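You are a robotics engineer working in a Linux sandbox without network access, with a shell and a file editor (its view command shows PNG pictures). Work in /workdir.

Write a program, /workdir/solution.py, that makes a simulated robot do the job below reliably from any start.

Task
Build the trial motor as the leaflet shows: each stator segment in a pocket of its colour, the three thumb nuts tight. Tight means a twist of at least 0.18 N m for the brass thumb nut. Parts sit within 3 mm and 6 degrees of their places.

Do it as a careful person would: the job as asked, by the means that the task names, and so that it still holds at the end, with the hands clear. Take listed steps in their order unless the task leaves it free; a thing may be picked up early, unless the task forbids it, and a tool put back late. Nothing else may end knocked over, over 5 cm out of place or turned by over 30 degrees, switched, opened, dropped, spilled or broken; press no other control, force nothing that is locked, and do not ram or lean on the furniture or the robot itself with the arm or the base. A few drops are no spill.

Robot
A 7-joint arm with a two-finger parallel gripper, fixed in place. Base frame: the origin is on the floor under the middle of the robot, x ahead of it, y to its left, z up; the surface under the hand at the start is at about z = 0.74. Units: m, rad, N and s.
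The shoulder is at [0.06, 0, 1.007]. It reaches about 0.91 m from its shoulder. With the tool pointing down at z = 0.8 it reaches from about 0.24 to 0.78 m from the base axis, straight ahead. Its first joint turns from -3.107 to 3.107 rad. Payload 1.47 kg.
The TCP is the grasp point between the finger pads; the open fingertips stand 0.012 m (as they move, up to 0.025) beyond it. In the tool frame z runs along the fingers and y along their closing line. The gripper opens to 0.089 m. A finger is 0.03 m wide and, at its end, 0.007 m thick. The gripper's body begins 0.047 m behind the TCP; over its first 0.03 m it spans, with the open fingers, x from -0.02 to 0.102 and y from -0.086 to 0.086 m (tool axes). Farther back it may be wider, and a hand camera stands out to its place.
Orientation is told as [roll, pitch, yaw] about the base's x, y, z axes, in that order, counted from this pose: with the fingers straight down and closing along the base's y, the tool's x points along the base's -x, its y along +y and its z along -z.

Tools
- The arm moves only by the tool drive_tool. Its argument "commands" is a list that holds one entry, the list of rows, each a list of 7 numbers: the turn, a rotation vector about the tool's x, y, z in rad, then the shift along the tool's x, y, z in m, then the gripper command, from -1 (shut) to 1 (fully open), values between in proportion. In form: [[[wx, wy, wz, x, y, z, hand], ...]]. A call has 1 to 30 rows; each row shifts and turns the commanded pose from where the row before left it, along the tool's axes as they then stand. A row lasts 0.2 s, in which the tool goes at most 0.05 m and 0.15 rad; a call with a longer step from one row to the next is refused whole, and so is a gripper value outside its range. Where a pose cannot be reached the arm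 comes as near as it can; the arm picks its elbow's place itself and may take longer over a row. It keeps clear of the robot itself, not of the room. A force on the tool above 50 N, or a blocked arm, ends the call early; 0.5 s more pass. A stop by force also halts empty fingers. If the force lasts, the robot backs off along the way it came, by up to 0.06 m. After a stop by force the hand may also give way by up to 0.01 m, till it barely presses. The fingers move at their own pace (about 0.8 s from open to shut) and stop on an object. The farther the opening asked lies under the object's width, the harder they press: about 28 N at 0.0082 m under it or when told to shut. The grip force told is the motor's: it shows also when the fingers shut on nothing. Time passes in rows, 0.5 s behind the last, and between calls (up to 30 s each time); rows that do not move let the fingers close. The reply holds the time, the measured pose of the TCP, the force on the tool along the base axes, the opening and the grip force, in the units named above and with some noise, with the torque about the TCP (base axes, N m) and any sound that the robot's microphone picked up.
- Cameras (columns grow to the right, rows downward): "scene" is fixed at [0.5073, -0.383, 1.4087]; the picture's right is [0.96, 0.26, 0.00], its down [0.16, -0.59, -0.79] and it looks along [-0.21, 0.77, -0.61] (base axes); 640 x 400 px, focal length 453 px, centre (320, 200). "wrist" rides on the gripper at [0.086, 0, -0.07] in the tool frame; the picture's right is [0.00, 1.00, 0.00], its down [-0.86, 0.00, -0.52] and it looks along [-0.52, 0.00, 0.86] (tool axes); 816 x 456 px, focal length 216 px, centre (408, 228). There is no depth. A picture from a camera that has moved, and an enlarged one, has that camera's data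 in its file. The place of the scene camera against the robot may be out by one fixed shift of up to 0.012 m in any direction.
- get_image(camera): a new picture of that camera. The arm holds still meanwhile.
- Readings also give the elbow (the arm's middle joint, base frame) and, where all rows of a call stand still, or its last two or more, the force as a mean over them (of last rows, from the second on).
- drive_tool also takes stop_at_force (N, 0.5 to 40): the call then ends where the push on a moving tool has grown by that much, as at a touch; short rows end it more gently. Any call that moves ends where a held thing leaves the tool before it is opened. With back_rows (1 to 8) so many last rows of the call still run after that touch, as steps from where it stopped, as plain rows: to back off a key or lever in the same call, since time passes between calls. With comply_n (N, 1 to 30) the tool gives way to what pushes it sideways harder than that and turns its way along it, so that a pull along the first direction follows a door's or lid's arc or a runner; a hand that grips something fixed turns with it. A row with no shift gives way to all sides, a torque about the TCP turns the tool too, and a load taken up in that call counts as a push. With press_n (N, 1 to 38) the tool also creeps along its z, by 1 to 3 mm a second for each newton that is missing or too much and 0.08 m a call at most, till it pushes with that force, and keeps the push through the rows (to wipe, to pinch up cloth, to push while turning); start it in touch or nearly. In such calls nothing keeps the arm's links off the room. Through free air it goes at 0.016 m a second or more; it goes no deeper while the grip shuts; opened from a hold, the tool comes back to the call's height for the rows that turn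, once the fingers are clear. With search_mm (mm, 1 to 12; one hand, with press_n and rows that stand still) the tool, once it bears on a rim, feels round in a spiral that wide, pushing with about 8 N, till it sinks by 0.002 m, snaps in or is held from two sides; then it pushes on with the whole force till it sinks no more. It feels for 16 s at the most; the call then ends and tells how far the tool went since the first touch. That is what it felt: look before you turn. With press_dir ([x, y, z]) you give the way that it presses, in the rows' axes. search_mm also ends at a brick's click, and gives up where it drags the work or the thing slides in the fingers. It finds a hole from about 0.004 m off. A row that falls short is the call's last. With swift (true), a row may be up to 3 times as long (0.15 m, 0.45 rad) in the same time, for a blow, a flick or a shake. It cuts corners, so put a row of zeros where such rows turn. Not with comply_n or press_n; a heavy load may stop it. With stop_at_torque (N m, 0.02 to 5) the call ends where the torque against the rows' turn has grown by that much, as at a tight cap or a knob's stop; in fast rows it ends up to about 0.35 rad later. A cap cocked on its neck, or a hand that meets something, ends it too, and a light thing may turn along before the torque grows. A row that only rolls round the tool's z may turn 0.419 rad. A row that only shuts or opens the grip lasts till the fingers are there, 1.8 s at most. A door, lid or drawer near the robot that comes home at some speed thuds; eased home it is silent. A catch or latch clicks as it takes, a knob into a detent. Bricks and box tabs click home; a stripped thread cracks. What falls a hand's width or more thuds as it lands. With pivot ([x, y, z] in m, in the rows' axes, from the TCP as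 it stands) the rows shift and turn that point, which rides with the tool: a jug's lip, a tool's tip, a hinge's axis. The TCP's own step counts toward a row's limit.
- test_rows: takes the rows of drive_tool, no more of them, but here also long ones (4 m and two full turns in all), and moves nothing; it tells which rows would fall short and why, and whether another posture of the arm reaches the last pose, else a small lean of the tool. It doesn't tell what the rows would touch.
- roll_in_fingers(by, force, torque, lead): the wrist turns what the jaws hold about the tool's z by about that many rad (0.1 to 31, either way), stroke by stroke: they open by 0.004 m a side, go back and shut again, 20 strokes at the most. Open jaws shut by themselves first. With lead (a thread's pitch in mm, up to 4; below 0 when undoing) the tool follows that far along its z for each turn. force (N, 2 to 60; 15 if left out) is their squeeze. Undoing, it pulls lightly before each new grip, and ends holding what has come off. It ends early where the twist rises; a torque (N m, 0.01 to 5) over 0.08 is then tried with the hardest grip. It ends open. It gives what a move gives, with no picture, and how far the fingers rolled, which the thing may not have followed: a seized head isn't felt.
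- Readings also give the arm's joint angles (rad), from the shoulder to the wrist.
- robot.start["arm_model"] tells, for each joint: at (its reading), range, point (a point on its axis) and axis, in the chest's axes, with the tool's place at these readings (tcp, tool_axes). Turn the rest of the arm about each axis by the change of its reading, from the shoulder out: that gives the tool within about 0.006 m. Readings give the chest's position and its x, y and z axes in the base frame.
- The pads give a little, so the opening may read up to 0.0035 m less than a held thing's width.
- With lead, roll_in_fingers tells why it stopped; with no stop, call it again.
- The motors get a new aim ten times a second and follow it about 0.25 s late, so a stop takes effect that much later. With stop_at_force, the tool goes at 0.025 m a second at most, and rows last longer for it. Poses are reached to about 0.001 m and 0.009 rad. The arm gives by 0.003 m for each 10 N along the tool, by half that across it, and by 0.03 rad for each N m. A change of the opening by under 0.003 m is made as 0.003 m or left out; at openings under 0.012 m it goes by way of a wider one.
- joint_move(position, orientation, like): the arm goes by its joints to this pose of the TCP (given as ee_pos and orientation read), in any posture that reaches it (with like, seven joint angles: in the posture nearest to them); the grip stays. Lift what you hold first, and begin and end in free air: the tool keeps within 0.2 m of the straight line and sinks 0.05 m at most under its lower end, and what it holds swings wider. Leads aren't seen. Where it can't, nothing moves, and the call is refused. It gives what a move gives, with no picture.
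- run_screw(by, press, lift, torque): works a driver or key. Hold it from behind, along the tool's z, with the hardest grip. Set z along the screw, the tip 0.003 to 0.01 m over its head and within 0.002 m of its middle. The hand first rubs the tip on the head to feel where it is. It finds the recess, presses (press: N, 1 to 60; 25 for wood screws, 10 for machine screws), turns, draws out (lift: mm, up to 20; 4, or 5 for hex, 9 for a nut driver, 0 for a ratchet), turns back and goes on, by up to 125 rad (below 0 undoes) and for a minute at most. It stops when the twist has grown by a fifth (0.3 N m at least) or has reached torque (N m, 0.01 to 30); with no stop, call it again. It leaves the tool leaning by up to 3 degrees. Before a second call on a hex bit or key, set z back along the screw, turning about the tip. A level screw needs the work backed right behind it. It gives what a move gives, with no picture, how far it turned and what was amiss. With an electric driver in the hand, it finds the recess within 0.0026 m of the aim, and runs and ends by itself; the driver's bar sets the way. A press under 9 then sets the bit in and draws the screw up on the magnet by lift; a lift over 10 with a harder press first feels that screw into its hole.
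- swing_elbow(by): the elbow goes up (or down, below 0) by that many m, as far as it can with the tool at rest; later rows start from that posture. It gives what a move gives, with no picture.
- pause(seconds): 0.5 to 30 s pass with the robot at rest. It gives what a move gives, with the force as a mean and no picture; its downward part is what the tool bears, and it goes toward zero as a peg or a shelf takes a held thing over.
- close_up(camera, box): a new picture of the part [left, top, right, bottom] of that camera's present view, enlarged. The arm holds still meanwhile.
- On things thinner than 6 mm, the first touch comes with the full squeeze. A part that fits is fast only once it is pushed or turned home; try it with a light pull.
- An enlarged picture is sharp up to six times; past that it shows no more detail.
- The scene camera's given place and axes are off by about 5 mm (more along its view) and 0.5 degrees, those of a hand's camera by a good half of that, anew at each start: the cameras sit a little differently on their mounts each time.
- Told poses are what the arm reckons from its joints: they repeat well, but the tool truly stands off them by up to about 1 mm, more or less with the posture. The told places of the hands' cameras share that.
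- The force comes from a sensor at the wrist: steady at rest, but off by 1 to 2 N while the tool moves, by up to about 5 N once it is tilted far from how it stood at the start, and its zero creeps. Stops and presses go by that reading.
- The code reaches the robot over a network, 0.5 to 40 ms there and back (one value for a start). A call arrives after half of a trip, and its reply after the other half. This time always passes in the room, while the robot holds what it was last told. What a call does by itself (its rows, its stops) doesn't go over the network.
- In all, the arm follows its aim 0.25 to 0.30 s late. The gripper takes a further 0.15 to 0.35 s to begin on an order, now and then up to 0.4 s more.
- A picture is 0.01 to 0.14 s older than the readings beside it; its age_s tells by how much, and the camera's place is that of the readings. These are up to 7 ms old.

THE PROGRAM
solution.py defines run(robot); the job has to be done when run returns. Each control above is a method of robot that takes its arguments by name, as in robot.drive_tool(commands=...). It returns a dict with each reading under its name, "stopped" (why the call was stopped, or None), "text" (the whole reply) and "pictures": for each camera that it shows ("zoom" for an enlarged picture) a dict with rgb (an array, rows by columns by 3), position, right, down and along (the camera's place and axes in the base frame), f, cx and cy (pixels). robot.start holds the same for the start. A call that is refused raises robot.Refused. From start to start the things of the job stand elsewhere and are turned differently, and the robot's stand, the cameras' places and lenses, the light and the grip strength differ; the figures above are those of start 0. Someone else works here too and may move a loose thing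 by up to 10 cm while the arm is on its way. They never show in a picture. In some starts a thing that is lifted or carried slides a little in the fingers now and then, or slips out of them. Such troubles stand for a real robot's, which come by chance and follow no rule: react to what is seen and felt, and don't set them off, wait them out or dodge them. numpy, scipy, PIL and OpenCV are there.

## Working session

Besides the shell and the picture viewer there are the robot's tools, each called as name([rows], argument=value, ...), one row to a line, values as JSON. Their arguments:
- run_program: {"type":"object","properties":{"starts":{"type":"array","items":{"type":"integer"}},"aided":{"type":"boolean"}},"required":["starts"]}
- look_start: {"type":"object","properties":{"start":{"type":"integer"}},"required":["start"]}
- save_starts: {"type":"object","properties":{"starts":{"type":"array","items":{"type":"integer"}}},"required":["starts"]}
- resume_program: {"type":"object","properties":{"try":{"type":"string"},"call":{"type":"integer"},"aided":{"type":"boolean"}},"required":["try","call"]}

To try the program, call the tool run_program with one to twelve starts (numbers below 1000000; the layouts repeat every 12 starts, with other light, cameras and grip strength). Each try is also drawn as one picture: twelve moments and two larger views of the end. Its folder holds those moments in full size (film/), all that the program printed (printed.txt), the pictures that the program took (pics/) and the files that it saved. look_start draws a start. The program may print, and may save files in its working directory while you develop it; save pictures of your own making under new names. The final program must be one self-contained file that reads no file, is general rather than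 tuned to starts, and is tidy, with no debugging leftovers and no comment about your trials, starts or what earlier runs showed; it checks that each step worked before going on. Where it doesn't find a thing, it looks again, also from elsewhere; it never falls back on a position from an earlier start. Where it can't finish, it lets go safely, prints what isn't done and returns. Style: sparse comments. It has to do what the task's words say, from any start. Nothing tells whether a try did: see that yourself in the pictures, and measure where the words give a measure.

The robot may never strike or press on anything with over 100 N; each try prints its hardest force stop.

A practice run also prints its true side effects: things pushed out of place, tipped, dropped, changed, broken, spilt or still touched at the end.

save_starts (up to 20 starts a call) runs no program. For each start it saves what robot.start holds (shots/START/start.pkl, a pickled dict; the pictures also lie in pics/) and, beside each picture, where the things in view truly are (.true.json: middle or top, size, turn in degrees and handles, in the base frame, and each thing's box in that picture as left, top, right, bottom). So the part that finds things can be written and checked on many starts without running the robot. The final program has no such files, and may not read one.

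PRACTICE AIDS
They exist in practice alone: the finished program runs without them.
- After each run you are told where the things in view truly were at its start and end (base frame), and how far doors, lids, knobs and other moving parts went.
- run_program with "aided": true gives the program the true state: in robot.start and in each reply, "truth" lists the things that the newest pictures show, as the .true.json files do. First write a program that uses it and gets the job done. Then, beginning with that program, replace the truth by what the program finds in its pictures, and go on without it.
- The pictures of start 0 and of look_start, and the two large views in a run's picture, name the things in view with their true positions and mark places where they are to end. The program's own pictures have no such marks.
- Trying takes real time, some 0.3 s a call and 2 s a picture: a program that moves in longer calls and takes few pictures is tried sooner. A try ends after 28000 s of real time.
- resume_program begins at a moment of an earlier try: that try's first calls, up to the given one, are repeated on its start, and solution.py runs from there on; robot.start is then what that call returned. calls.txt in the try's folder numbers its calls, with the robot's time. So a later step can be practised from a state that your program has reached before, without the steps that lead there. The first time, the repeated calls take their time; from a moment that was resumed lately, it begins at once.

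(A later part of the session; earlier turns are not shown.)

```bash
cd /workdir; cat src/a_head.py src/b_shapes.py
```

```text
"""Builds the trial motor step by step as its leaflet shows, guided by the wrist camera and by touch."""
import re
from contextlib import suppress
from dataclasses import dataclass, replace

import cv2
import numpy as np
from scipy.ndimage import gaussian_filter1d, maximum_filter1d
from scipy.optimize import least_squares
from scipy.spatial import ConvexHull, cKDTree
from scipy.spatial.distance import cdist
from scipy.spatial.transform import Rotation

MM = 1e-3
TAU = 2 * np.pi
EX, EY, UP = np.eye(3)
FLAT = np.array([1., 1., 0.])
DOWN = np.diag([-1., 1., -1.])
TABLE_GUESS = .74
CAMERA_AT = np.array([.086, 0., -.07])


class Trouble(Exception):
    """A step did not work out."""


class Hopeless(Exception):
    """Trying the step again would not help."""


def rot(v):
    return Rotation.from_rotvec(np.asarray(v, float)).as_matrix()


def rotvec(R):
    return Rotation.from_matrix(R).as_rotvec()


def norm(v):
    return np.linalg.norm(v, axis=-1)


def unit(v):
    return v / np.maximum(norm(v), 1e-12)[..., None]


def wrap(a, period=TAU):
    return (a + period / 2) % period - period / 2


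def heading(a):
    return np.stack([np.cos(a), np.sin(a), np.zeros_like(a, float)], -1)


def bearing_of(v):
    return np.arctan2(v[1], v[0])


@dataclass
class Pose:
    p: np.ndarray
    R: np.ndarray

    def __matmul__(self, other):
        return Pose(self.p + self.R @ other.p, self.R @ other.R)

    def __call__(self, points):
        return np.asarray(points) @ self.R.T + self.p

    def __add__(self, shift):
        return Pose(self.p + shift, self.R)

    def inv(self):
        return Pose(-self.R.T @ self.p, self.R.T)

    @property
    def yaw(self):
        return bearing_of(self.R[:, 0])

    @property
    def tilt(self):
        return np.arccos(min(1., abs(self.R[2, 2])))


def upright(p, yaw=0.):
    return Pose(np.array(p, float), rot(yaw * UP))


ORIGIN = upright([0, 0, 0])


# ---------------------------------------------------------------- outlines of the parts
# An outline has a row for each edge sample: point, tangent, outward direction, and the mix of
# (red, green, blue, chroma) that is higher inside than outside; all zero takes either sense.

ANY = np.zeros(4)
LIGHT = np.array([.4, .2, .4, 0.])
GREY = np.array([.9, -.6, .4, -.5])
VIVID = np.array([0., 0., 0., 1.])
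BRASS = np.array([1., 0., -.8, 0.])
STEEL = np.array([-.5, 0., .8, -.5])
PAINT = {'red': np.array([.8, -1., .2, 0.]), 'yellow': np.array([.4, .5, -.9, 0.]),
         'blue': np.array([-.5, -.4, .9, 0.])}
STUD_RADIUS = .067
POCKET_RADIUS = .0409
THIRDS, NINTHS = np.arange(3) * TAU / 3, np.arange(9) * TAU / 9
LEAFLET_WIDTH, LEAFLET_LENGTH, LEAFLET_SLOPE = .42, .297, np.radians(62)


def samples(P, T, N, mix):
    return np.hstack([np.broadcast_to(x, (len(P), x.shape[-1])) for x in (P, T, N, mix)])


def line(a, b, outward, mix, step=1.6):
    a, b = np.array(a) * MM, np.array(b) * MM
    n = max(2, round(norm(b - a) / step / MM))
    return samples(a + np.outer((np.arange(n) + .7) / (n + .4), b - a), unit(b - a), np.array(outward, float), mix)


def polygon(corners, z, mix, step=1.6):
    c = np.c_[corners, np.full(len(corners), z)]
    return np.vstack([line(a, b, unit(np.cross(b - a, UP)), mix, step) for a, b in zip(c, np.roll(c, -1, 0))])


def arc(r, z, mix, n=36, about=0., half=np.pi, x=0.):
    a = about + half * ((np.arange(n) + .5) * 2 / n - 1)
    return samples((r * heading(a) + [x, 0, z]) * MM, heading(a + TAU / 4), heading(a), mix)


def flanks(r, z0, z1, eye, mix, step=1.6):
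    off = np.arccos(min(1., r * MM / max(norm(eye[:2]), 1e-6)))
    out = [heading(bearing_of(eye) + s * off) for s in (-1, 1)]
    return [line(r * d + z0 * UP, r * d + z1 * UP, d, mix, step) for d in out] if off > .9 else []


def moved(rows, pose):
    return np.hstack([pose(rows[:, :3]), rows[:, 3:6] @ pose.R.T, rows[:, 6:9] @ pose.R.T, rows[:, 9:]])


def turned(rows, a):
    return moved(rows, upright([0, 0, 0], a))


def unhidden(rows, eye, r, top):
    """Drops the samples that lie behind a cylinder round the part's axis."""
    P = rows[:, :3]
    d = (eye - P) * (np.maximum(top * MM - P[:, 2], 0) / np.maximum(eye[2] - P[:, 2], 1e-6))[:, None]
    t = np.clip(-(P * d * FLAT).sum(1) / np.maximum((d * d * FLAT).sum(1), 1e-12), 0, 1)
    return rows[(norm((P + t[:, None] * d) * FLAT) > r * MM) | (P[:, 2] >= top * MM)]


def half_width(y):
    return 13.25 + .364 * y


def segment_outline(colour):
    mix = PAINT[colour]
    caps = [[(-half_width(a), a), (half_width(a), a), (half_width(b), b), (-half_width(b), b)]
            for a, b in ((5.2, 15), (-15, -10.5))]
    tops = [polygon(c, 44, mix) for c in caps]

    def outline(eye):
        rows = list(tops)
        for s in (-1, 1):
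            if (eye - [s * .01325, 0, 0]) @ [s * .94, -.342, 0] > .3 * norm(eye - .04 * UP):
                for a, b in ((7, 15), (-15, -12.2)):
                    for z, m in ((36, mix), (0, ANY)):
                        rows.append(line([s * half_width(a), a, z], [s * half_width(b), b, z], -UP, m))
                for y, out in ((6.7, 1), (-12, -1)):
                    rows.append(line([s * half_width(y), y, 2], [s * half_width(y), y, 35], out * EY, mix, 4))
        return np.vstack(rows)
    return outline


class Wedge:
    """A block of a segment, with the edges of its faces; the faces named in joined lie against other blocks."""
    FACES = {'in': (0, 1, 5, 4), 'out': (2, 3, 7, 6), 'left': (3, 0, 4, 7), 'right': (1, 2, 6, 5),
             'foot': (3, 2, 1, 0), 'top': (4, 5, 6, 7)}

    def __init__(self, ys, zs, mix, joined=(), inset=0., step=2.):
        corners = np.array([(s * (half_width(y) - inset), y, z) for z in zs
                            for s, y in ((-1, ys[0]), (1, ys[0]), (1, ys[1]), (-1, ys[1]))])
        faces = list(self.FACES.values())
        self.normals = np.array([unit(np.cross(*np.diff(corners[list(f[:3])], axis=0))) for f in faces])
        self.levels = (self.normals * corners[[f[0] for f in faces]]).sum(1) * MM
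        self.free = np.array([name not in joined for name in self.FACES])
        rows, self.sides = [], []
        for i, face in enumerate(faces):
            for a, b in zip(face, face[1:] + face[:1]):
                j = next(k for k, other in enumerate(faces) if k != i and a in other and b in other)
                if mix.any() or self.free[j]:
                    outward = unit(np.cross(corners[b] - corners[a], self.normals[i]))
                    rows.append(line(corners[a], corners[b], outward, mix, step))
                    self.sides += [(i, j)] * len(rows[-1])
        self.rows, self.sides = np.vstack(rows), np.array(self.sides)

    def outline(self, eye):
        facing = self.normals @ eye - self.levels
        front = self.free & (facing > .12 * norm(eye))
        return self.rows[front[self.sides[:, 0]] & ~front[self.sides[:, 1]]]

    def hides(self, P, eye):
        rate = (eye - P) @ self.normals.T
        t = (self.levels - .3 * MM - P @ self.normals.T) / (rate + 1e-12)
        return np.where(rate < 0, t, 0).max(1) < np.where(rate > 0, t, 1).min(1)


def fallen_segment_outline(colour):
    mix = PAINT[colour]
    blocks = [Wedge((5.2, 15), (36, 44), mix, ['foot']), Wedge((-15, -10.5), (36, 44), mix, ['foot']),
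              Wedge((5.2, 6.7), (0, 36), mix, ['top', 'out'], step=4),
              Wedge((-12, -10.5), (0, 36), mix, ['top', 'in'], step=4),
              Wedge((6.7, 15), (0, 36), ANY, ['top', 'in'], step=3),
              Wedge((-15, -12), (0, 36), ANY, ['top', 'out'], step=3)]
    coil = Wedge((-10.5, 5.2), (3, 41), ANY, inset=1.5)

    def outline(eye):
        rows = np.vstack([b.outline(eye) for b in blocks])
        return rows[~np.any([b.hides(rows[:, :3], eye) for b in blocks + [coil]], 0)]
    return outline


def bearing_outline(eye):
    return np.vstack([arc(13.1, 16, -LIGHT, 48), arc(8.8, 16, LIGHT, 28),
                      arc(15.8, 15.8, GREY, 20, bearing_of(-eye), 1.5)])


def spacer_outline(eye):
    near, steep = bearing_of(eye), norm(eye[:2]) < .012
    rows = [arc(7.4, 15.6, LIGHT, 22, near + np.pi, 1.5), arc(3.6, 14.7, -LIGHT, 8, near + np.pi, 1.2),
            arc(7.45, 15.6 if steep else .4, LIGHT, 22, near, 1.4)]
    return np.vstack(rows + flanks(7.5, 1, 15, eye, LIGHT, 2.5))


def rotor_outline(eye):
    if norm(eye[:2]) < .035 and eye[2] < .215:
        disc = unhidden(arc(22.32, 50, np.array([-.7, 2., -1.3, 0.]), 140), eye, 6.5, 118)
        return np.vstack([disc, arc(6, 117, STEEL, 16)])
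    disc = unhidden(arc(22.5, 50, BRASS, 64), eye, 7, 118)
    over = min(110., 50 + 15 * max(eye[2] - .05, .01) / max(norm(eye[:2]), .01))
    return np.vstack([disc, arc(5.1, 118, ANY, 10, bearing_of(-eye), 1.5)]
                     + flanks(6, 51, over, eye, -BRASS, max(2., (over - 50) / 8)))


def behind_drum(P, eye, r, z0, z1):
    d = eye - P
    t0, t1 = np.sort((np.array([[z0 + .3], [z1 - .3]]) * MM - P[:, 2]) / (d[:, 2] + 1e-12), 0).clip(0, 1)
    t = np.clip(-(P * d * FLAT).sum(1) / (d * d * FLAT).sum(1).clip(1e-12), t0, t1)
    return (t1 > t0) & (norm((P + t[:, None] * d) * FLAT) < (r - .3) * MM)


def turned_outline(drums, bore, mix, step=1.5):
    """The outline from any side of a part that is a stack of drums, each given by its radius and its two ends."""
    def outline(eye):
        rows = []
        for r, z0, z1 in drums:
            rows += flanks(r, z0 + .5, z1 - .5, eye, mix, step)
            for z, out in ((z0, -1), (z1, 1)):
                rim = arc(r, z, mix, round(TAU * r / step))
                side, face = ((eye - rim[:, :3]) * rim[:, 6:9]).sum(1) > 0, (eye[2] - z * MM) * out > 0
                rim[:, 8] = out
                rim[side & face, 9:] = ANY
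                rows.append(rim[side | face])
        rows = np.vstack(rows)
        P = rows[:, :3]
        rows[np.any([behind_drum(P, 2 * P - eye, *d) for d in drums], 0), 9:] = ANY
        holes = [arc(bore, z - .5 * out, -mix, 14) for z, out in ((drums[0][1], -1), (drums[-1][2], 1))
                 if (eye[2] - z * MM) * out > .4 * norm(eye)]
        return np.vstack([rows[~np.any([behind_drum(P, eye, *d) for d in drums], 0)]] + holes)
    return outline


nut_outline = turned_outline([(7.6, 0, 6.1), (13.35, 6.1, 15.7)], 3.3, BRASS)
shaded_nut_outline = turned_outline([(7.6, 0, 5.7), (12.85, 5.7, 16)], 4., BRASS)


def mirror_band(eye, r, z0, z1, step, ends, half=.85):
    """A lying drum of polished steel mirrors the table, but for a band that lies between the eye and the sky."""
    middle = bearing_of(unit(eye * FLAT) - EX)
    rows = [line(r * heading(a) + (z0 + 1) * UP, r * heading(a) + (z1 - 1) * UP, heading(a + s * TAU / 4), GREY, step)
            for s in (-1, 1) for a in [middle + s * half]]
    for z, out in ends:
        rows.append(arc(r, z, GREY, int(r) // 3 * 2 + 1, middle, .9 * half))
        rows[-1][:, 6:9] = out * UP
    return np.vstack(rows)


def fallen_rotor_outline(eye):
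    body = mirror_band(eye, 24, 20, 50, 2.5, [(20, -1), (50, 1)])
    body = body[abs(body[:, :3] @ unit(np.cross(eye, UP))) > .0065]
    shaft = np.vstack([mirror_band(eye, 6, 52, 118, 3.5, [(118, 1)]), mirror_band(eye, 6, 0, 18, 3.5, [(0, -1)])])
    hidden = .024 * (eye[2] - .035) / norm(eye[:2])
    return np.vstack([body, shaft[(shaft[:, 2] > .05 + max(0., -hidden)) | (shaft[:, 2] < .02 - max(0., hidden))]])


def fallen_bearing_outline(eye):
    seal = [arc(13.1, 15.5 if eye[2] > 0 else .5, -LIGHT, 16)] if abs(eye[2] - .008) > .25 * norm(eye) else []
    return np.vstack([mirror_band(eye, 16, 0, 16, 3, [(.15, -1), (15.85, 1)], .95)] + seal)


def silhouette(r, height, eye, mix, n, half=np.pi, hole=False):
    """The edge of a plate round a stud's place, which is its top edge on the far side."""
    rows = arc(r, 0, mix, n, 0, half, STUD_RADIUS / MM)
    rows[:, 2] = height * MM * ((((eye - rows[:, :3]) * rows[:, 6:9]).sum(1) < 0) != hole)
    return rows


def thrice(third, eye):
    return np.vstack([turned(third(rot(-a * UP) @ eye), a) for a in THIRDS])


def ring_outline(eye):
    tracks = [arc(r + 1.56 * s, 11.1, s * BRASS, 5, 0, .85) for r in (35.9, 41.9, 47.9) for s in (-1, 1)]
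    post = turned(arc(3.25, 16.9, np.array([0., 1., -.3, 0.]), 12, x=42), TAU / 6)
    rows = thrice(lambda e: np.vstack(tracks + [post, silhouette(9, 3.3, e, np.array([0., -1., 0., 0.]), 12, 2.)]), eye)
    return unhidden(rows, eye, 53, 11)


def shield_outline(eye):
    def arm(e):
        sides = [line([27, 8 * s, z], [55, 8 * s, z], s * EY, GREY, 5) for s in (-1, 1) for z in [6 * (s * e[1] < .008)]]
        return np.vstack(sides + [silhouette(9.75, 5.9, e, GREY, 16, 2.),
                                  arc(3.5, 6, -LIGHT, 8, bearing_of(e - STUD_RADIUS * EX), 1.5, STUD_RADIUS / MM)])
    far = bearing_of(-eye)
    return np.vstack([unhidden(thrice(arm, eye), eye, 22, 18), arc(22, 17.6, LIGHT, 12, far, 1.3),
                      arc(17.5, 18, ANY, 12, far + np.pi, 1.2), arc(16.45, 16.7, ANY, 12, far, 1.2)])


def black_square(half, z):
    """The edges of a plate that lie on the far side, where its top borders on the table."""
    rows = polygon(half * np.array([(-1, -1), (1, -1), (1, 1), (-1, 1)]), z, np.array([0., -1., 0., 0.]), 6)
    return lambda eye: rows[((eye - rows[:, :3]) * rows[:, 6:9]).sum(1) < 0]


plate_outline, stand_base_outline = black_square(90, 10), black_square(35, 5)


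def stand_outline(eye):
    return np.vstack([arc(22, 27.5, LIGHT, 30, bearing_of(-eye), 1.6), arc(6.9, 27, -LIGHT, 12), stand_base_outline(eye)])


RIM_MARKS = np.vstack([turned(polygon([(58.1, -10), (63, -10), (63, 10), (58.1, 10)], 44.3, VIVID, 4), k * TAU / 9)
                       for k in range(9)])
FLOOR_MARKS = np.vstack([turned(polygon([(36.1, -6.9), (49.8, -6.9), (49.8, 6.9), (36.1, 6.9)], 30.3, VIVID, 5), k * TAU / 9)
                         for k in range(9)])


def housing_outline(eye):
    P = FLOOR_MARKS[:, :3]
    at_rim = P + (eye - P) * (.044 - P[:, 2:]) / (eye[2] - P[:, 2:])
    clear = (norm(at_rim[:, :2]) < .055) & (norm((at_rim - P)[:, :2]) < .009)
    return np.vstack([RIM_MARKS, FLOOR_MARKS[clear], arc(64.1, 44, LIGHT, 40, bearing_of(-eye), 1.4)])


def stud_outline(eye):
    return thrice(lambda e: np.vstack([arc(6.5, 43, LIGHT, 12, 0, 1.2, 67), arc(2, 108.5, ANY, 6, x=67)]), eye)


LEAFLET_RISE = LEAFLET_LENGTH * np.array([0, np.cos(LEAFLET_SLOPE), np.sin(LEAFLET_SLOPE)])
LEAFLET_EDGE = np.vstack([line(-LEAFLET_WIDTH / 2 / MM * EX, LEAFLET_WIDTH / 2 / MM * EX, -EY, GREY, 15)]
                         + [line(x * EX, x * EX + .4 * LEAFLET_RISE / MM, np.sign(x) * EX, GREY, 15)
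                            for x in (-LEAFLET_WIDTH / 2 / MM, LEAFLET_WIDTH / 2 / MM)])


# ---------------------------------------------------------------- the room that things take, as surface points

def drum(r, z0, z1, x=0., hollow=0.):
    circles = [(q, z1) for q in np.arange(r, hollow, -4)] + [(r, z) for z in np.arange(z0, z1, 6)]
    return np.vstack([arc(q, z, ANY, 4 * int(.36 * q + 1), x=x)[:, :3] for q, z in circles])


def sheet(corner, a, b, step):
    u, v = np.meshgrid(*(np.linspace(0, 1, int(norm(np.array(e)) / step) + 2) for e in (a, b)))
    return (np.array(corner) + np.outer(u, a) + np.outer(v, b)) * MM


def threefold(points):
    return np.vstack([points @ rot(a * UP).T for a in THIRDS])


SEGMENT_BODY = np.array([(u * half_width(y), y, z) for y in np.linspace(-15, 15, 8) for u in np.linspace(-1, 1, 8)
                         for z in np.linspace(0, 44, 9) if abs(u) == 1 or abs(y) == 15 or z in (0, 44)]) * MM
RING_BODY = np.vstack([drum(53, 0, 11, hollow=28), threefold(drum(9, 0, 4, 67)), threefold(drum(3.3, 11, 17, -42))])
SHIELD_BODY = np.vstack([drum(22, 0, 18), threefold(np.vstack([
    drum(9.8, 0, 6, 67), sheet([22, -8, 6], 36 * EX, 16 * EY, 5), sheet([22, -2, 11], 22 * EX, 4 * EY, 5)]))])
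HOUSING_BODY = np.vstack([drum(64, 10, 44, hollow=55), threefold(drum(3, 44, 108.5, 67)), threefold(drum(6.5, 25, 43, 67))])
NUT_BODY = np.vstack([drum(7.8, 0, 0), drum(13.4, 6, 15.6)])
ROTOR_BODY = np.vstack([drum(6, 0, 118), drum(24, 20, 50), drum(24, 20, 20)])
STAND_BODY = np.vstack([drum(22, 5, 28), sheet([-35, -35, 7], 70 * EX, 70 * EY, 5)])
PLATE_BODY = sheet([-90, -90, 10], 180 * EX, 180 * EY, 6)
LEAFLET_BODY = sheet(-LEAFLET_WIDTH / 2 / MM * EX, LEAFLET_WIDTH / MM * EX, LEAFLET_RISE / MM, 9)
```

```bash
cd /workdir; cat src/c_view.py src/f_arm.py
```

```text
# ---------------------------------------------------------------- pictures

class View:
    """A picture with its camera, corrected for the mount's error and the colour cast."""

    def __init__(self, pic, mount=np.zeros(6), gain=1.):
        self.img = pic['rgb']
        self.size = np.array(self.img.shape[1::-1])
        self.f, self.c = pic['f'], np.array([pic['cx'], pic['cy']]) - .5
        u, _, v = np.linalg.svd(np.array([pic['right'], pic['down'], pic['along']]).T)
        self.told = Pose(np.array(pic['position'], float), u @ v)
        self.screens, self.least_shown = (), .45
        self.remount(mount)
        self.recolour(gain)

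    def recolour(self, gain):
        rgb = self.img[..., :3] * np.float32(gain)
        self.img = np.dstack([rgb, np.ptp(rgb, axis=2)]).astype(np.float32)
        self.masks = classify(self.img)

    def remount(self, mount):
        self.cam = self.told @ Pose(mount[:3], rot(mount[3:6]))
        self.eye = self.cam.p

    def project(self, P):
        q = (P - self.eye) @ self.cam.R
        return self.f * q[..., :2] / np.maximum(q[..., 2:], 1e-3) + self.c

    def at_height(self, uv, z):
        uv = np.asarray(uv, float)
        d = np.concatenate([(uv - self.c) / self.f, np.ones(uv.shape[:-1] + (1,))], -1) @ self.cam.R.T
        return self.eye + d * (z - self.eye[2]) / np.minimum(d[..., 2:], -.05)

    def pixel(self, P):
        return max((P - self.eye) @ self.cam.R[:, 2], .02) / self.f

    def colours(self, uv, img=None):
        m = uv.reshape(-1, uv.shape[-2], 2).astype(np.float32)
        out = cv2.remap(self.img if img is None else img, m, None, cv2.INTER_LINEAR, borderMode=cv2.BORDER_REPLICATE)
        return out.reshape(*uv.shape[:-1], -1)

    def shows(self, P, margin=3):
        """Which points lie in the picture and not behind the hand."""
        uv = self.project(P)
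        ok = ((uv > margin) & (uv < self.size - 1 - margin)).all(-1)
        for frame, lo, hi in self.screens:
            e = frame(self.eye)
            d = frame(P) - e + 1e-12
            a, b = (lo - e) / d, (hi - e) / d
            enter, leave = np.minimum(a, b).max(-1), np.maximum(a, b).min(-1)
            ok &= (enter > leave) | (enter > 1) | (leave < 0)
        return ok

    def clear_of(self, points):
        """Which pixels do not show the things that these points cover."""
        uv = self.project(points[self.shows(points)]).round().astype(int)
        clear = np.ones(self.size[::-1], np.uint8)
        clear[uv[:, 1], uv[:, 0]] = 0
        return cv2.distanceTransform(clear, cv2.DIST_L2, 3) > .005 / self.pixel(self.at_height(self.c, TABLE_GUESS))

    def place(self, outline, pose):
        rows = outline(pose.inv()(self.eye))
        P = pose(rows[:, :3])
        uv = self.project(P)
        t = unit(self.project(P + 1e-4 * rows[:, 3:6] @ pose.R.T) - uv)
        n = t[:, ::-1] * [1, -1]
        n *= np.sign(((self.project(P + 1e-4 * rows[:, 6:9] @ pose.R.T) - uv) * n).sum(1) + 1e-12)[:, None]
        return rows, P, uv, n

    def search(self, outline, poses, span, step):
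        """Coarse match: slides each pose over a square of the table plane and gives the best."""
        g = np.arange(-span, span + step / 2, step)
        shifts = np.stack(np.meshgrid(g, g, [0.]), -1).reshape(-1, 3)
        gap = max(1.2, .8 * step / self.pixel(poses[0].p))
        img = cv2.GaussianBlur(self.img, (0, 0), gap / 2) if gap > 2 else self.img
        best = (-1., poses[0])
        for pose in poses:
            rows, P, _, n = self.place(outline, pose)
            keep = np.flatnonzero(self.shows(P))[::1 + len(P) // 130]
            if len(keep) < 8:
                continue
            at, mix = self.project(P[keep] + shifts[:, None]), rows[keep, 9:]
            d = self.colours(at - gap * n[keep], img) - self.colours(at + gap * n[keep], img)
            score = np.tanh(contrast(d, mix) / 30).sum(1) / max(len(keep), .6 * min(len(P), 130))
            if score.max() > best[0]:
                best = (score.max(), pose + shifts[score.argmax()])
        return best

    def stands_out(self, outline, pose):
        """The share of an outline that has grey just inside and the table just outside."""
        _, P, uv, n = self.place(outline, pose)
        step = n * .003 / self.pixel(pose.p)
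        inside, outside = (self.colours(uv + s * step, self.masks[m].astype(np.float32))[:, 0]
                           for s, m in ((-1, 'neutral'), (1, 'table')))
        shown = self.shows(P)
        return (inside * outside)[shown].sum() / max(shown.sum(), .8 * len(P))

    def sharpness(self, outline, pose):
        """How much of the change in brightness across an outline comes within three pixels; for a glint it is little."""
        _, _, uv, n = self.place(outline, pose)
        profile = self.colours(uv[:, None] + np.arange(-6, 7)[:, None] * n[:, None])[..., :3].mean(-1)
        return np.median(abs(profile[:, 3:] - profile[:, :-3]).max(1) / (np.ptp(profile, axis=1) + 5))

    def edges(self, outline, pose, reach):
        """Finds the picture's edge across each visible sample."""
        rows, P, uv, n = self.place(outline, pose)
        total, keep = len(P), self.shows(P)
        rows, uv, n = rows[keep], uv[keep], n[keep]
        if len(uv) < 8:
            return None
        reach = max(1.5, reach / self.pixel(pose.p))
        s = np.arange(-np.ceil(reach) - 3, np.ceil(reach) + 3.1, .5)
        across = uv[:, None] + s[:, None] * n[:, None]
        profile = sum(self.colours(across + k * (n[:, ::-1] * [1, -1])[:, None]) for k in (-1.2, 0, 1.2)) / 3
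        drop = -6 * gaussian_filter1d(profile, 1.8, axis=1, order=1, mode='nearest')
        force = contrast(drop.transpose(1, 0, 2), rows[:, 9:]).T
        peak = (force >= np.roll(force, 1, 1)) & (force > np.roll(force, -1, 1)) & (force > 7) & (abs(s) <= reach)
        i = (peak * np.sqrt(abs(force)) * np.exp(-(s / reach) ** 2)).argmax(1).clip(1, len(s) - 2)
        k = np.arange(len(i))
        a, b, c = force[k, i - 1], force[k, i], force[k, i + 1]
        offset = s[i] + .25 * np.clip((a - c) / np.minimum(a - 2 * b + c, -1e-6), -2, 2)
        ok = peak[k, i]
        return rows[ok, :3], (uv + offset[:, None] * n)[ok], n[ok], max(len(uv), self.least_shown * total)


def contrast(d, mix):
    signed = (d * mix).sum(-1)
    return signed if mix.any(1).all() else np.where(mix.any(1), signed, .6 * norm(d[..., :3]))


def refine(views, outline, pose, slack, reaches=(2.5, 1.2, .7), frame=np.eye(3)):
    """Fits a pose to the edges; slack is how far it may stray along and about the axes of frame."""
    start, x, slack, score = pose, np.zeros(6), np.array(slack, float), 0.
    for reach in reaches:
        found = [(v, e) for v in views for e in [v.edges(outline, pose, reach * MM)] if e and len(e[0]) > 5]
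        if not found:
            return 0., pose
        for _ in range(4):
            H, g, hits = np.eye(6), -x, 0
            for view, (P, uv, n, _) in found:
                W = pose(P)
                q = (W - view.eye) @ view.cam.R
                miss = ((uv - view.project(W)) * n).sum(1)
                grad = np.c_[n, -(n * q[:, :2]).sum(1) / q[:, 2]] * (view.f / q[:, 2:]) @ view.cam.R.T
                J = np.hstack([grad @ frame, np.cross(W - pose.p, grad) @ frame]) * slack
                fine = max(.7, .3 * MM / view.pixel(pose.p))
                scale = max(.6 * fine, reach * MM / view.pixel(pose.p) / 3.5)
                w = 1 / (1 + (miss / scale) ** 2) ** 2 / fine ** 2
                H, g = H + J.T @ (J * w[:, None]), g + J.T @ (w * miss)
                hits += (abs(miss) < 1.3 * fine).sum()
            x = x + np.linalg.solve(H, g)
            pose = Pose(start.p + frame @ (x * slack)[:3], rot(frame @ (x * slack)[3:]) @ start.R)
        score = hits / sum(e[3] for _, e in found)
    return score, pose


def classify(img):
    r, g, b, chroma = np.moveaxis(img, -1, 0)
    top = np.maximum(np.maximum(r, g), b)
    green = (g > 1.18 * r) & (g > 1.08 * b)
    warm = (r > 60) & (r > .98 * g) & (g - b > .15 * r)
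    return {'table': green, 'mirror': green & (g < 70),
            'red': (r > 60) & (g < .52 * r) & (abs(g - b) < .15 * r),
            'blue': (b > 60) & (b > 1.45 * r) & (b > 1.2 * g),
            'yellow': warm & (g > .58 * r) & (g - b > .26 * r),
            'copper': warm & (g < .62 * r),
            'pale': ~green & (chroma < .24 * top) & (top > 105),
            'neutral': ~green & (chroma < .24 * top + 6)}


def blobs(view, mask, z):
    """Gives the middle, the deepest point and the length of each patch, taken to lie at height z."""
    out = []
    for contour in cv2.findContours(mask.astype(np.uint8), cv2.RETR_LIST, cv2.CHAIN_APPROX_NONE)[0]:
        if len(contour) < 10 or cv2.contourArea(contour, True) > -12:
            continue
        P = view.at_height(contour[:, 0], z)
        (x, y), r = cv2.minEnclosingCircle(P[:, :2].astype(np.float32) * 1000)
        corner = contour[:, 0].min(0) - 1
        filled = np.zeros((np.ptp(contour[:, 0], axis=0) + 3)[::-1], np.uint8)
        cv2.drawContours(filled, [contour - corner], 0, 1, -1)
        deepest = cv2.minMaxLoc(cv2.distanceTransform(filled, cv2.DIST_L2, 5))[3] + corner
        out.append((np.array([x * MM, y * MM, z]), view.at_height(deepest, z), 2 * r * MM))
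    return out


def novelty(before, now, z, wanted):
    """How surely each pixel shows something that an earlier picture from the same place does not; shadows do not count."""
    P = now.at_height(np.stack(np.meshgrid(*map(np.arange, now.size)), -1), z)
    old, new = (cv2.GaussianBlur(img[..., :3], (0, 0), 1.2) for img in (before.colours(before.project(P)), now.img))
    near = np.ones((5, 5), np.uint8)
    change = np.maximum(new - cv2.dilate(old, near), .62 * cv2.erode(old, near) - new).max(-1)
    return np.clip((change - 6) / 16, 0, 1) * (wanted(P) & now.shows(P) & before.shows(P))


def fit_body(views, maps, body, start, floor):
    """The pose in any attitude at which a body covers the most of each view's map, by a random search that narrows."""
    rng, middle = np.random.default_rng(0), body.mean(0)
    sizes = [np.ceil(v.size * v.pixel(start) / .004).astype(int) for v in views]
    maps = [cv2.resize(m.astype(np.float32), size, interpolation=cv2.INTER_AREA) for m, size in zip(maps, sizes)]
    turns, places = Rotation.from_quat(rng.normal(size=(2000, 4))), start + rng.normal(0, .005, (2000, 3))
    for spread in np.geomspace(1, .1, 12):
        P = (body - middle) @ turns.inv().as_matrix()
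        places[:, 2] = np.maximum(places[:, 2], floor - P[..., 2].min(1))
        P, score = P + places[:, None], 0
        for view, values, size in zip(views, maps, sizes):
            cells = np.sort(((view.project(P) + .5) * size / view.size).astype(int).clip(0, size - 1) @ [1, size[0]], 1)
            score = score + (values.ravel()[cells] * (np.diff(cells, prepend=-1) > 0)).sum(1)
        best = np.argsort(-score)[:60].repeat(10)
        steps = spread * rng.normal(size=(2, len(best), 3)) * (np.arange(len(best)) % 10 > 0)[:, None]
        turns, places = Rotation.from_rotvec(.35 * steps[0]) * turns[best], places[best] + .005 * steps[1]
    R = turns[0].as_matrix()
    return score.max() * .004 ** 2 / len(views), Pose(places[0] - R @ middle, R)


# ---------------------------------------------------------------- the arm

CAMERA_AXES = np.array([[0, 1, 0], [-.856, 0, -.517], [-.517, 0, .856]]).T
TWIST_LIMIT = 2.8
LINK_RADIUS = .055
BODY_ROOM = .19


def box_gap(points, boxes):
    """The least distance from the points to the boxes, below zero inside one."""
    near = points[((points > boxes.min((0, 1)) - .03) & (points < boxes.max((0, 1)) + .03)).all(1)]
    d = np.maximum(boxes[:, :1] - near, near - boxes[:, 1:])
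    return (norm(np.maximum(d, 0)) + np.minimum(d.max(-1), 0)).min(initial=.03)


def lowest(pose, boxes):
    return pose.p[2] + (boxes * pose.R[2]).min(1).sum(1).min()


def between(a, b, t):
    return Pose(a.p + t * (b.p - a.p), a.R @ rot(t * rotvec(a.R.T @ b.R)))


def apart(a, b):
    return norm(b.p - a.p), norm(rotvec(a.R.T @ b.R))


def straight(a, b, step=.03, turn=.12):
    distance, angle = apart(a, b)
    n = int(max(distance / step, angle / turn)) + 1
    return [between(a, b, (i + 1) / n) for i in range(n)]


class Arm:
    """Keeps track of the commanded pose and turns paths into rows."""

    def __init__(self, robot):
        model = robot.start['arm_model']
        joints = np.array(model['point']) + robot.start['chest position']
        along = np.array(model['tool_axes'][2])
        to_tcp = np.array(model['tcp']) - model['point'][5]
        self.robot, self.shoulder = robot, joints[1]
        self.span = norm(joints[3] - joints[1]) + norm(joints[5] - joints[3])
        self.length, self.crank = to_tcp @ along, norm(np.cross(to_tcp, along))
        self.lens = robot.start['pictures']['wrist']
        self.asked = OPEN
        self.read(robot.start)
        self.aim = self.pose

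    def read(self, reply):
        self.reply = reply
        self.pose = Pose(np.array(reply['ee_pos'], float),
                         Rotation.from_euler('xyz', reply['orientation']).as_matrix() @ DOWN)
        self.width, self.force = reply['gripper_width'], np.array(reply['wrist_force'], float)
        return reply.get('stopped')

    def azimuth(self, p):
        return bearing_of(p - self.shoulder)

    def around(self, azimuth, radius, height):
        return self.shoulder * FLAT + radius * heading(azimuth) + height * UP

    def polar(self, pose):
        """Azimuth, radius, height, lean (two) and the wrist's twist of a pose."""
        az = self.azimuth(pose.p)
        R = rot(-az * UP) @ pose.R
        axis = np.cross(-UP, R[:, 2])
        lean = unit(axis) * np.arctan2(norm(axis), -R[2, 2])
        return np.array([az, norm((pose.p - self.shoulder)[:2]), pose.p[2], *lean[:2],
                         -bearing_of(rot(-lean) @ R[:, 0])])

    def unpolar(self, c):
        return Pose(self.around(*c[:3]), rot(c[0] * UP) @ rot([c[3], c[4], 0]) @ hand(-c[5]))

    def wrist(self, pose):
        z, out = pose.R[:, 2], heading(self.azimuth(pose.p))
        return pose.p - self.length * z - self.crank * unit(out - (out @ z) * z)

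    def links(self, pose):
        """Middles of balls that hold the wrist and the forearm."""
        wrist = self.wrist(pose)
        side, back = heading(self.azimuth(wrist) + TAU / 4), unit(self.shoulder - wrist)
        return wrist + np.array([.03 * side, -.03 * side, .06 * back, .12 * back, .18 * back])

    def spare(self, pose):
        return self.span - norm(self.wrist(pose) - self.shoulder)

    def leeway(self, pose):
        """How much nearer to the robot's body the wrist may come."""
        return (self.wrist(pose) - self.shoulder) @ heading(self.azimuth(pose.p)) - BODY_ROOM

    def reaches(self, pose):
        az, *_, twist = self.polar(pose)
        return self.spare(pose) > .006 and self.leeway(pose) > 0 and abs(twist) + pose.tilt < TWIST_LIMIT and abs(az) < 1.95

    def drawn_in(self, pose):
        """The pose, nearer to the base if it is out of reach."""
        while self.spare(pose) < .005 and norm((pose.p - self.shoulder)[:2]) > .3:
            pose = pose + -.003 * heading(self.azimuth(pose.p))
        return pose

    def swing(self, a, b, step, turn=.13):
        """A path round the base that starts and ends softly; the hand tips over only in the arm's plane."""
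        a, b = self.polar(a), self.polar(b)
        knots = np.array([a, a, b, b])
        if abs(a[4] - b[4]) > .3:
            knots[1:3, 3] = 0.
        d = np.diff(knots, axis=0)
        marks = np.cumsum(np.r_[0, 1e-6 + np.maximum(np.hypot(d[:, 0] * max(a[1], b[1]), d[:, 1]) / step,
                                                     (abs(d[:, 0] - d[:, 5]) + norm(d[:, 3:5])) / turn)])
        n = int(marks[-1])
        steps = np.ones(n + 1) if n < 2 else np.r_[.5, np.ones(n), .5]
        at = np.cumsum(np.r_[0, steps]) / steps.sum() * marks[-1]
        return [self.unpolar(c) for c in np.array([np.interp(at, marks, column) for column in knots.T]).T]

    def follow(self, path, **options):
        """Drives through the poses and tells why it stopped early, if it did."""
        grip = float(np.clip(2 * self.asked / OPEN - 1, -1, 1))
        for i in range(0, len(path), 30):
            piece = path[i:i + 30]
            steps = [a.inv() @ b for a, b in zip([self.aim] + piece, piece)]
            rows = [[*map(float, rotvec(s.R)), *map(float, s.p), grip] for s in steps]
            stopped = self.read(self.robot.drive_tool(commands=[rows], **options))
            distance, angle = apart(self.pose, piece[-1])
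            if not stopped and norm(self.force) < 8 and (distance > .012 or angle > .08):
                stopped = 'the arm fell short'
            self.aim = self.pose if stopped else piece[-1]
            if stopped:
                return stopped

    def glide(self, path):
        """Follows a path through free air."""
        stopped = self.follow(path)
        if not stopped and norm(self.force) > 12:
            stopped, self.aim = 'something is in the way', self.pose
        return stopped

    def move(self, goal, step=.03, **options):
        return self.follow(straight(self.aim, goal, step), **options)

    def feel(self, goal, force):
        """Goes slowly towards the goal till something is touched."""
        return self.move(goal, .0025, stop_at_force=force)

    def resync(self):
        """In free air the commanded pose is the measured one, up to rounding."""
        distance, angle = apart(self.aim, self.pose)
        if distance > .001 or angle > .007:
            self.aim = self.pose

    def settle(self, goal):
        for _ in range(4):
            if abs(goal.p - self.pose.p).max() < .00062 and abs(rotvec(goal.R @ self.pose.R.T)).max() < .007:
                break
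            self.aim = self.pose
            stopped = self.glide(straight(self.aim, goal) + [goal])
            if stopped:
                return stopped
        self.aim = goal

    def awry(self):
        """Whether the elbow or the wrist has wandered out of the arm's plane, or the wrist is at its end."""
        q = np.abs(self.reply['joint angles'])
        return q[4] > 1.9 or q[6] > 3. or self.pose.tilt < .2 and max(q[2], q[4]) > .5

    def straighten(self):
        """Goes by the joints to a plain posture, with the fingers down at the present height."""
        az, radius, height, _, _, twist = self.polar(self.pose)
        twist = np.clip(twist, -2, 2)
        for higher in (0, .08):
            goal = Pose(self.around(az, np.clip(radius, .4, .52), height + higher), hand(az - twist))
            orientation = Rotation.from_matrix(goal.R @ DOWN).as_euler('xyz').tolist()
            plain = [float(a) for a in (az, 0, 0, 1.4, 0, 1.4, twist)]
            with suppress(self.robot.Refused):
                self.read(self.robot.joint_move(position=goal.p.tolist(), orientation=orientation, like=plain))
                break
        self.aim = self.pose

    def grip(self, width):
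        self.asked = min(max(width, 0.), OPEN)
        return self.follow([self.aim])

    def picture(self, point, zoom):
        x, y, z = (self.pose.inv()(point) - CAMERA_AT) @ CAMERA_AXES
        half = np.array([self.lens['cx'], self.lens['cy']])
        middle = np.clip(half + self.lens['f'] * np.array([x, y]) / max(z, .01), half / zoom, 2 * half - half / zoom)
        box = [int(round(v)) for v in (*(middle - half / zoom), *(middle + half / zoom))]
        return self.robot.close_up(camera='wrist', box=box)['pictures']['zoom']
```

```bash
cd /workdir; cat src/g_bench.py
```

```text
# ---------------------------------------------------------------- the bench

SURVEY_BOX = [190, 16, 626, 260]
TABLE_COLOUR = np.array([75, 135, 95])
PLATE_HALF, RIM_TOP = .09, .044
FREE_STEP, CARRYING_STEP = .04, .02


@dataclass
class Load:
    """A part in the hand, with its pose in the tool frame and how far it may have slid from there."""
    kind: Kind
    held: Pose
    grasp: Grasp
    slide: float = .012


class Bench:
    """Knows what stands where on the table, and moves the hand clear of it."""

    def __init__(self, robot):
        self.robot, self.arm = robot, Arm(robot)
        self.mount, self.gain, self.table = np.zeros(6), 1., TABLE_GUESS
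        self.housing = self.plate = self.studs = self.leaflet = self.load = self.lost = self.before = None
        self.loose, self.stands, self.built, self.known_top, self.may_lie = [], [], [], [], set()

    def obstacles(self, without=None):
        clouds = [p.points for p in self.loose + self.stands + self.built if p is not without]
        if self.studs:
            clouds += [self.studs(HOUSING_BODY), self.plate(PLATE_BODY)]
        if self.leaflet:
            clouds.append(self.leaflet(LEAFLET_BODY))
        return np.vstack(clouds + [np.zeros((1, 3))])

    def gap(self, pose, width, points):
        """The room between the arm's end and the points."""
        points = points[norm(points - pose.p) < .5]
        links = cdist(self.arm.links(pose), points).min(initial=1.) - LINK_RADIUS
        return min(box_gap(pose.inv()(points), hand_boxes(width)), links)

    def passes(self, pose, points, floor):
        width = max(self.arm.width, self.arm.asked)
        if lowest(pose, hand_boxes(width)) < self.table + floor:
            return False
        if self.load:
            at, body = pose @ self.load.held, self.load.kind.body
            box = np.array([[body.min(0), body.max(0)]])
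            if lowest(at, box) < self.table + floor or box_gap(at.inv()(points), box) < .014:
                return False
        return self.gap(pose, width, points) > .014

    def drive(self, path):
        self.expect_free(self.arm.glide(path))

    def expect_free(self, stopped):
        self.check_hold(stopped)
        if stopped:
            raise Trouble(f'the arm was stopped: {stopped}')

    def check_hold(self, stopped=None):
        load, arm = self.load, self.arm
        if load and ('left the tool' in (stopped or '') or not load.grasp.inside and arm.width < load.grasp.width / 3):
            self.load, self.lost = None, arm.pose.p
            raise Trouble(f'the {load.kind.name} has left the fingers')

    def travel(self, goal, floor=.06):
        """Goes up, round and down to the goal, no higher than the things on the way ask."""
        arm, points = self.arm, self.obstacles()
        distance, angle = apart(arm.pose, goal)
        if not self.load and (distance > .1 or angle > .5):
            self.unwind()
        arm.resync()
        way, need = arm.swing(arm.aim, goal, CARRYING_STEP if self.load else FREE_STEP), []
        for pose in way:
            while pose.p[2] < self.table + .42 and not self.passes(arm.drawn_in(pose), points, floor):
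                pose = pose + .008 * UP
            need.append(pose.p[2])
        need = maximum_filter1d(need, 3)
        level = np.minimum(np.maximum.accumulate(need), np.maximum.accumulate(need[::-1])[::-1])
        way = [arm.drawn_in(pose + (z - pose.p[2]) * UP) for pose, z in zip(way, level)]
        path = straight(arm.aim, way[0]) + way[:1]
        for a, b in zip(way, way[1:]):
            path += straight(a, b, .048, .145)
        self.drive(path + way[-1:] + straight(way[-1], goal) + [goal])

    def rise(self, height):
        """Lifts the empty hand straight up."""
        arm = self.arm
        arm.resync()
        goal = arm.drawn_in(arm.aim + height * UP)
        for _ in range(3):
            stopped = arm.follow(straight(arm.aim, goal, .02) + [goal])
            if 'left the tool' not in (stopped or ''):
                return self.expect_free(stopped)

    def rise_to(self, height):
        if self.arm.pose.p[2] < self.table + height - .005:
            self.rise(self.table + height - self.arm.pose.p[2])

    def unwind(self):
        if self.arm.awry():
            try:
                self.rise_to(.29)
            except Trouble:
                if self.arm.pose.p[2] < self.table + .2:
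                    raise
            self.arm.straighten()

    def settle(self, goal):
        self.expect_free(self.arm.settle(goal))

    def view(self, point, zoom):
        return self.screened(View(self.arm.picture(point, zoom), self.mount, self.gain))

    def screened(self, view):
        width = self.load.grasp.width if self.load and self.load.grasp.inside else self.arm.width
        view.screens = [(self.arm.pose.inv(), lo - .0007, hi + .0007) for lo, hi in hand_boxes(width)[:8]]
        return view

    def overlook(self, p, side):
        """Takes a wide picture of a place from above."""
        arm = self.arm
        yaw = arm.azimuth(p) - side * TAU / 4
        self.travel(arm.drawn_in(Pose(p * FLAT + (self.table + .2) * UP - .05 * heading(yaw), hand(yaw))), .13)
        return self.view(p, 1.4)

    def sweep(self, radius, height, side=1.):
        """Takes pictures of the whole table in reach."""
        arm, views = self.arm, []
        azimuths = np.linspace(-.5, 1.75, 8) if side > 0 else np.linspace(-.4, 1.8, 8)
        for az in azimuths[::1 if arm.azimuth(arm.pose.p) < .6 else -1]:
            self.travel(Pose(arm.around(az, radius, self.table + height), hand(az - side * TAU / 4)), .13)
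            picture = self.robot.close_up(camera='wrist', box=SURVEY_BOX)['pictures']['zoom']
            views.append(self.screened(View(picture, self.mount, self.gain)))
        return views

    def explore(self):
        """Finds the housing, the leaflet and the parts, and calibrates the camera on the way."""
        arm, self.mount, self.table = self.arm, np.zeros(6), TABLE_GUESS
        twist = arm.reply['joint angles'][6]
        start = Pose(arm.aim.p * FLAT + max(arm.aim.p[2], self.table + .3) * UP, rot(.15 * twist * UP) @ arm.aim.R)
        self.drive(straight(arm.aim, start))
        for radius, side in ((.56, 1), (.46, -1), (.62, -1)):
            views = self.sweep(radius, .31, side)
            self.balance(views)
            found = [p for v in views for p in self.housings(v)]
            if found:
                break
        else:
            raise Hopeless('the housing is not found')
        self.housing = max(found, key=lambda p: p.score).pose
        self.leaflet = find_leaflet(views, self.housing, arm.azimuth(self.housing.p))
        self.measure_housing()
        for view in views:
            view.remount(self.mount)
        self.leaflet = find_leaflet(views, self.housing, arm.azimuth(self.housing.p))
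        self.take_stock(views)

    def balance(self, views):
        greens = np.vstack([v.img[v.masks['table']][::20, :3] for v in views])
        change = TABLE_COLOUR / np.median(greens, 0) if len(greens) else np.ones(3)
        self.gain = self.gain * change
        for view in views:
            view.recolour(change)

    def housings(self, view):
        kind = KINDS['housing']
        for _, deepest, length in blobs(view, view.masks['pale'], self.table + RIM_TOP):
            if kind.looks.lengths[0] < length < kind.looks.lengths[1]:
                score, pose = match_housing(view, deepest * FLAT + self.table * UP, np.radians(kind.looks.turns), .016)
                if score > kind.looks.good:
                    yield Part(kind, upright(pose.p, pose.yaw), score)

    def measure_housing(self):
        arm, views = self.arm, []
        middle = self.housing.p + .04 * UP
        stations = [(-2.5, .04, 0, .2), (-1.15, .16, .35, .18), (0, .04, 0, .2), (1.15, -.02, -.35, .2), (2.5, .04, 0, .2)]
        for turn, back, lean, height in stations[::1 if arm.polar(arm.pose)[5] > 0 else -1]:
            yaw = arm.azimuth(middle) + turn
            R = hand(yaw, -lean)
            self.travel(Pose(middle + height * UP + back * heading(yaw) - R @ CAMERA_AT, R), .125)
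            views.append(self.view(middle, 1.7))
        self.mount, self.housing = calibrate(views, self.housing, FLAT + UP)
        self.find_studs(views)
        self.table = self.housing.p[2]
        self.table = self.touch(self.studs(.06 * heading(TAU / 6) + RIM_TOP * UP), self.studs.yaw + TAU / 6) - RIM_TOP
        self.mount, self.housing = calibrate(views, upright(self.housing.p * FLAT + self.table * UP, self.housing.yaw), FLAT)
        self.find_studs(views)
        self.pockets = [upright(self.housing(POCKET_RADIUS * heading(a)), self.housing.yaw + a - TAU / 4) for a in NINTHS]
        marks = self.housing(.0605 * heading(NINTHS) + RIM_TOP * UP)
        paint = np.median([v.colours(v.project(marks))[:, :3] for v in views], 0)
        self.colours = [max(PAINT, key=lambda c: rgb @ PAINT[c][:3]) for rgb in paint]
        if any(self.colours.count(c) != 3 for c in PAINT):
            raise Trouble('the colours of the pockets are not clear')

    def find_studs(self, views):
        def best(outline, yaws, step):
            poses = [upright(self.housing.p, a) for a in yaws]
            return max(poses, key=lambda pose: sum(v.search(outline, [pose], 0, step)[0] for v in views))
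        self.studs = best(stud_outline, self.housing.yaw + TAU / 18 + NINTHS[:3], .5 * MM)
        self.plate = best(plate_outline, np.radians(np.arange(0, 90, 1.5)), 2 * MM)

    def touch(self, point, radial):
        """Feels the height of a surface with the closed fingertips."""
        arm = self.arm
        yaw = arm.azimuth(point) + wrap(radial + TAU / 4 - arm.azimuth(point), np.pi)
        over = Pose(point + (tip(0) + .008) * UP, hand(yaw))
        arm.asked = 0.
        self.travel(over, .125)
        self.settle(over)
        if not arm.feel(over + -.016 * UP, 4):
            raise Trouble('the housing is not felt')
        height = arm.pose.p[2] - tip(0)
        self.drive(straight(arm.aim, over + .07 * UP))
        return height

    def fixture_views(self, stations):
        self.arm.asked, views = OPEN, []
        for pose in stations:
            self.travel(pose)
            self.settle(pose)
            views.append(self.view(self.housing.p + .04 * UP, 1.6))
        return views

    def remember_fixture(self):
        """Keeps two pictures of the motor from above, against which a part that falls on it will show."""
        R = hand(self.arm.azimuth(self.housing.p) - np.copysign(1.2, self.arm.polar(self.arm.pose)[5]), .2)
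        stations = [Pose(self.housing.p + .3 * UP + R @ (side * EY - CAMERA_AT), R) for side in (-.06, .06)]
        self.before = (stations, self.fixture_views(stations))

    def find_stray(self, name):
        """Looks for a part that lies on the motor or its plate."""
        kind, (stations, before) = KINDS[name], self.before
        views, reach = self.fixture_views(stations), PLATE_HALF + .03

        def over_plate(P):
            return abs(self.plate.inv()(P)[..., :2]).max(-1) < reach + kind.height
        known = np.vstack([p.points for p in self.loose] + [np.zeros((0, 3))])
        news = [novelty(a, b, self.table + .04, over_plate) * (b.masks['mirror'] | ~b.masks['table']) * b.clear_of(known)
                for a, b in zip(before, views)]
        across = np.arange(-reach, reach, .004)
        grid = self.plate(np.stack(np.meshgrid(across, across, np.arange(.015, .15, .004)), -1).reshape(-1, len(across), 3))
        blurred = [cv2.GaussianBlur(m.astype(np.float32), (0, 0), .6 * kind.radius / v.pixel(self.housing.p))
                   for m, v in zip(news, views)]
        start = grid.reshape(-1, 3)[np.prod([v.colours(v.project(grid), m) for m, v in zip(blurred, views)], 0).argmax()]
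        others = ('neutral', 'mirror', 'copper') if name in PAINT else ('copper',) if name == 'nut' else ('neutral',)
        colours = kind.looks.masks + others
        maps = [.8 * m + .6 * np.any([v.masks[c] for c in colours], 0) - .8 for m, v in zip(news, views)]
        area, pose = fit_body(views, maps, kind.body, start, self.table - MM)
        return stray_part(name, pose) if area > max(.1 * kind.radius ** 2, 30 * MM ** 2) else None

    def on_fixture(self, p):
        if abs(self.plate.inv()(p)[:2]).max() < PLATE_HALF:
            return True
        if self.leaflet:
            x, y, _ = self.leaflet.inv()(p)
            return abs(x) < LEAFLET_WIDTH / 2 + .005 and y > -.005
        return False

    def may_stand(self, p):
        return .24 < norm((p - self.arm.shoulder)[:2]) < .97 and not self.on_fixture(p)

    def missing(self, name, parts=()):
        return KINDS[name].count - sum(p.kind.name == name for p in [*self.built, *parts])

    def dropped_parts(self, view, standing, wanted):
        """Looks for parts in any attitude in what the motor and the standing parts leave unexplained."""
        kinds = [k for name in self.may_lie if self.missing(name) for k in [KINDS[name], *FALLEN.get(name, ())]]
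        sure = [p for p in standing if p.score > .78] + self.stands
        taken = np.vstack([self.studs(HOUSING_BODY), self.plate(PLATE_BODY)] + [p.points for p in sure])
        return detect(view, self.table, kinds, lambda p: wanted(p) and norm((taken - p)[:, :2]).min() > .006,
                      view.clear_of(taken))

    def take_stock(self, views):
        """Makes the list of loose parts anew from pictures of the whole table."""
        def best(found):
            kept = []
            for part in sorted(found, key=lambda p: (-p.rank, p.slant / 3 - p.score)):
                if self.missing(part.kind.name, kept) and not any(overlap(part, other) for other in kept):
                    kept.append(part)
            return kept
        found = [p for v in views for p in detect(v, self.table, [KINDS['stand']] + AT_FIRST_SIGHT, self.may_stand)]
        standing = best(found)
        self.may_lie |= {k.name for k in LOOSE if self.missing(k.name, standing)}
        kept = best(found + [p for v in views for p in self.dropped_parts(v, standing, self.may_stand)])
        self.stands = [p for p in kept if not p.kind.grasps] or self.stands
        self.loose = [p for p in kept if p.kind.grasps]
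        self.known_top += [p.pose.p for p in kept if p.score > .75 and not p.kind.rest]

    def notice(self, view, near, within):
        """Brings the list of loose parts up to date round a place, and gives those that the picture shows."""
        def wanted(p):
            return norm((p - near)[:2]) < within and self.may_stand(p)
        for part in self.loose[:]:
            top = part.points[part.kind.body[:, 2] > min(part.kind.looks.face, part.kind.height) - .006]
            shown = view.shows(top)
            bare = view.colours(view.project(top), view.masks['table'].astype(np.float32))[shown]
            if shown.mean() > .6 and wanted(part.pose.p) and bare.mean() > .85:
                self.loose.remove(part)
        found, seen = detect(view, self.table, [k for k in AT_FIRST_SIGHT if self.missing(k.name)], wanted), []
        for part in sorted(found + self.dropped_parts(view, found, wanted), key=lambda p: (-p.rank, -p.score)):
            clash = [other for other in self.loose + self.stands if overlap(part, other)]
            if not any(other in seen or other.rank > part.rank + MM for other in clash):
                self.loose = [other for other in self.loose if other not in clash] + [part]
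                seen.append(part)
        return seen


def overlap(a, b):
    """Whether two finds claim the same room."""
    if norm((a.pose.p - b.pose.p)[:2]) > a.kind.radius + b.kind.radius:
        return False
    small, large = sorted((a, b), key=lambda p: p.kind.radius)
    if a.kind.name != b.kind.name and small.score > .85 and norm(a.pose.p - b.pose.p) > .03:
        return False
    return norm((large.points - small.pose.p)[:, :2]).min() < max(.004, .6 * min(small.kind.radius, .02))
```

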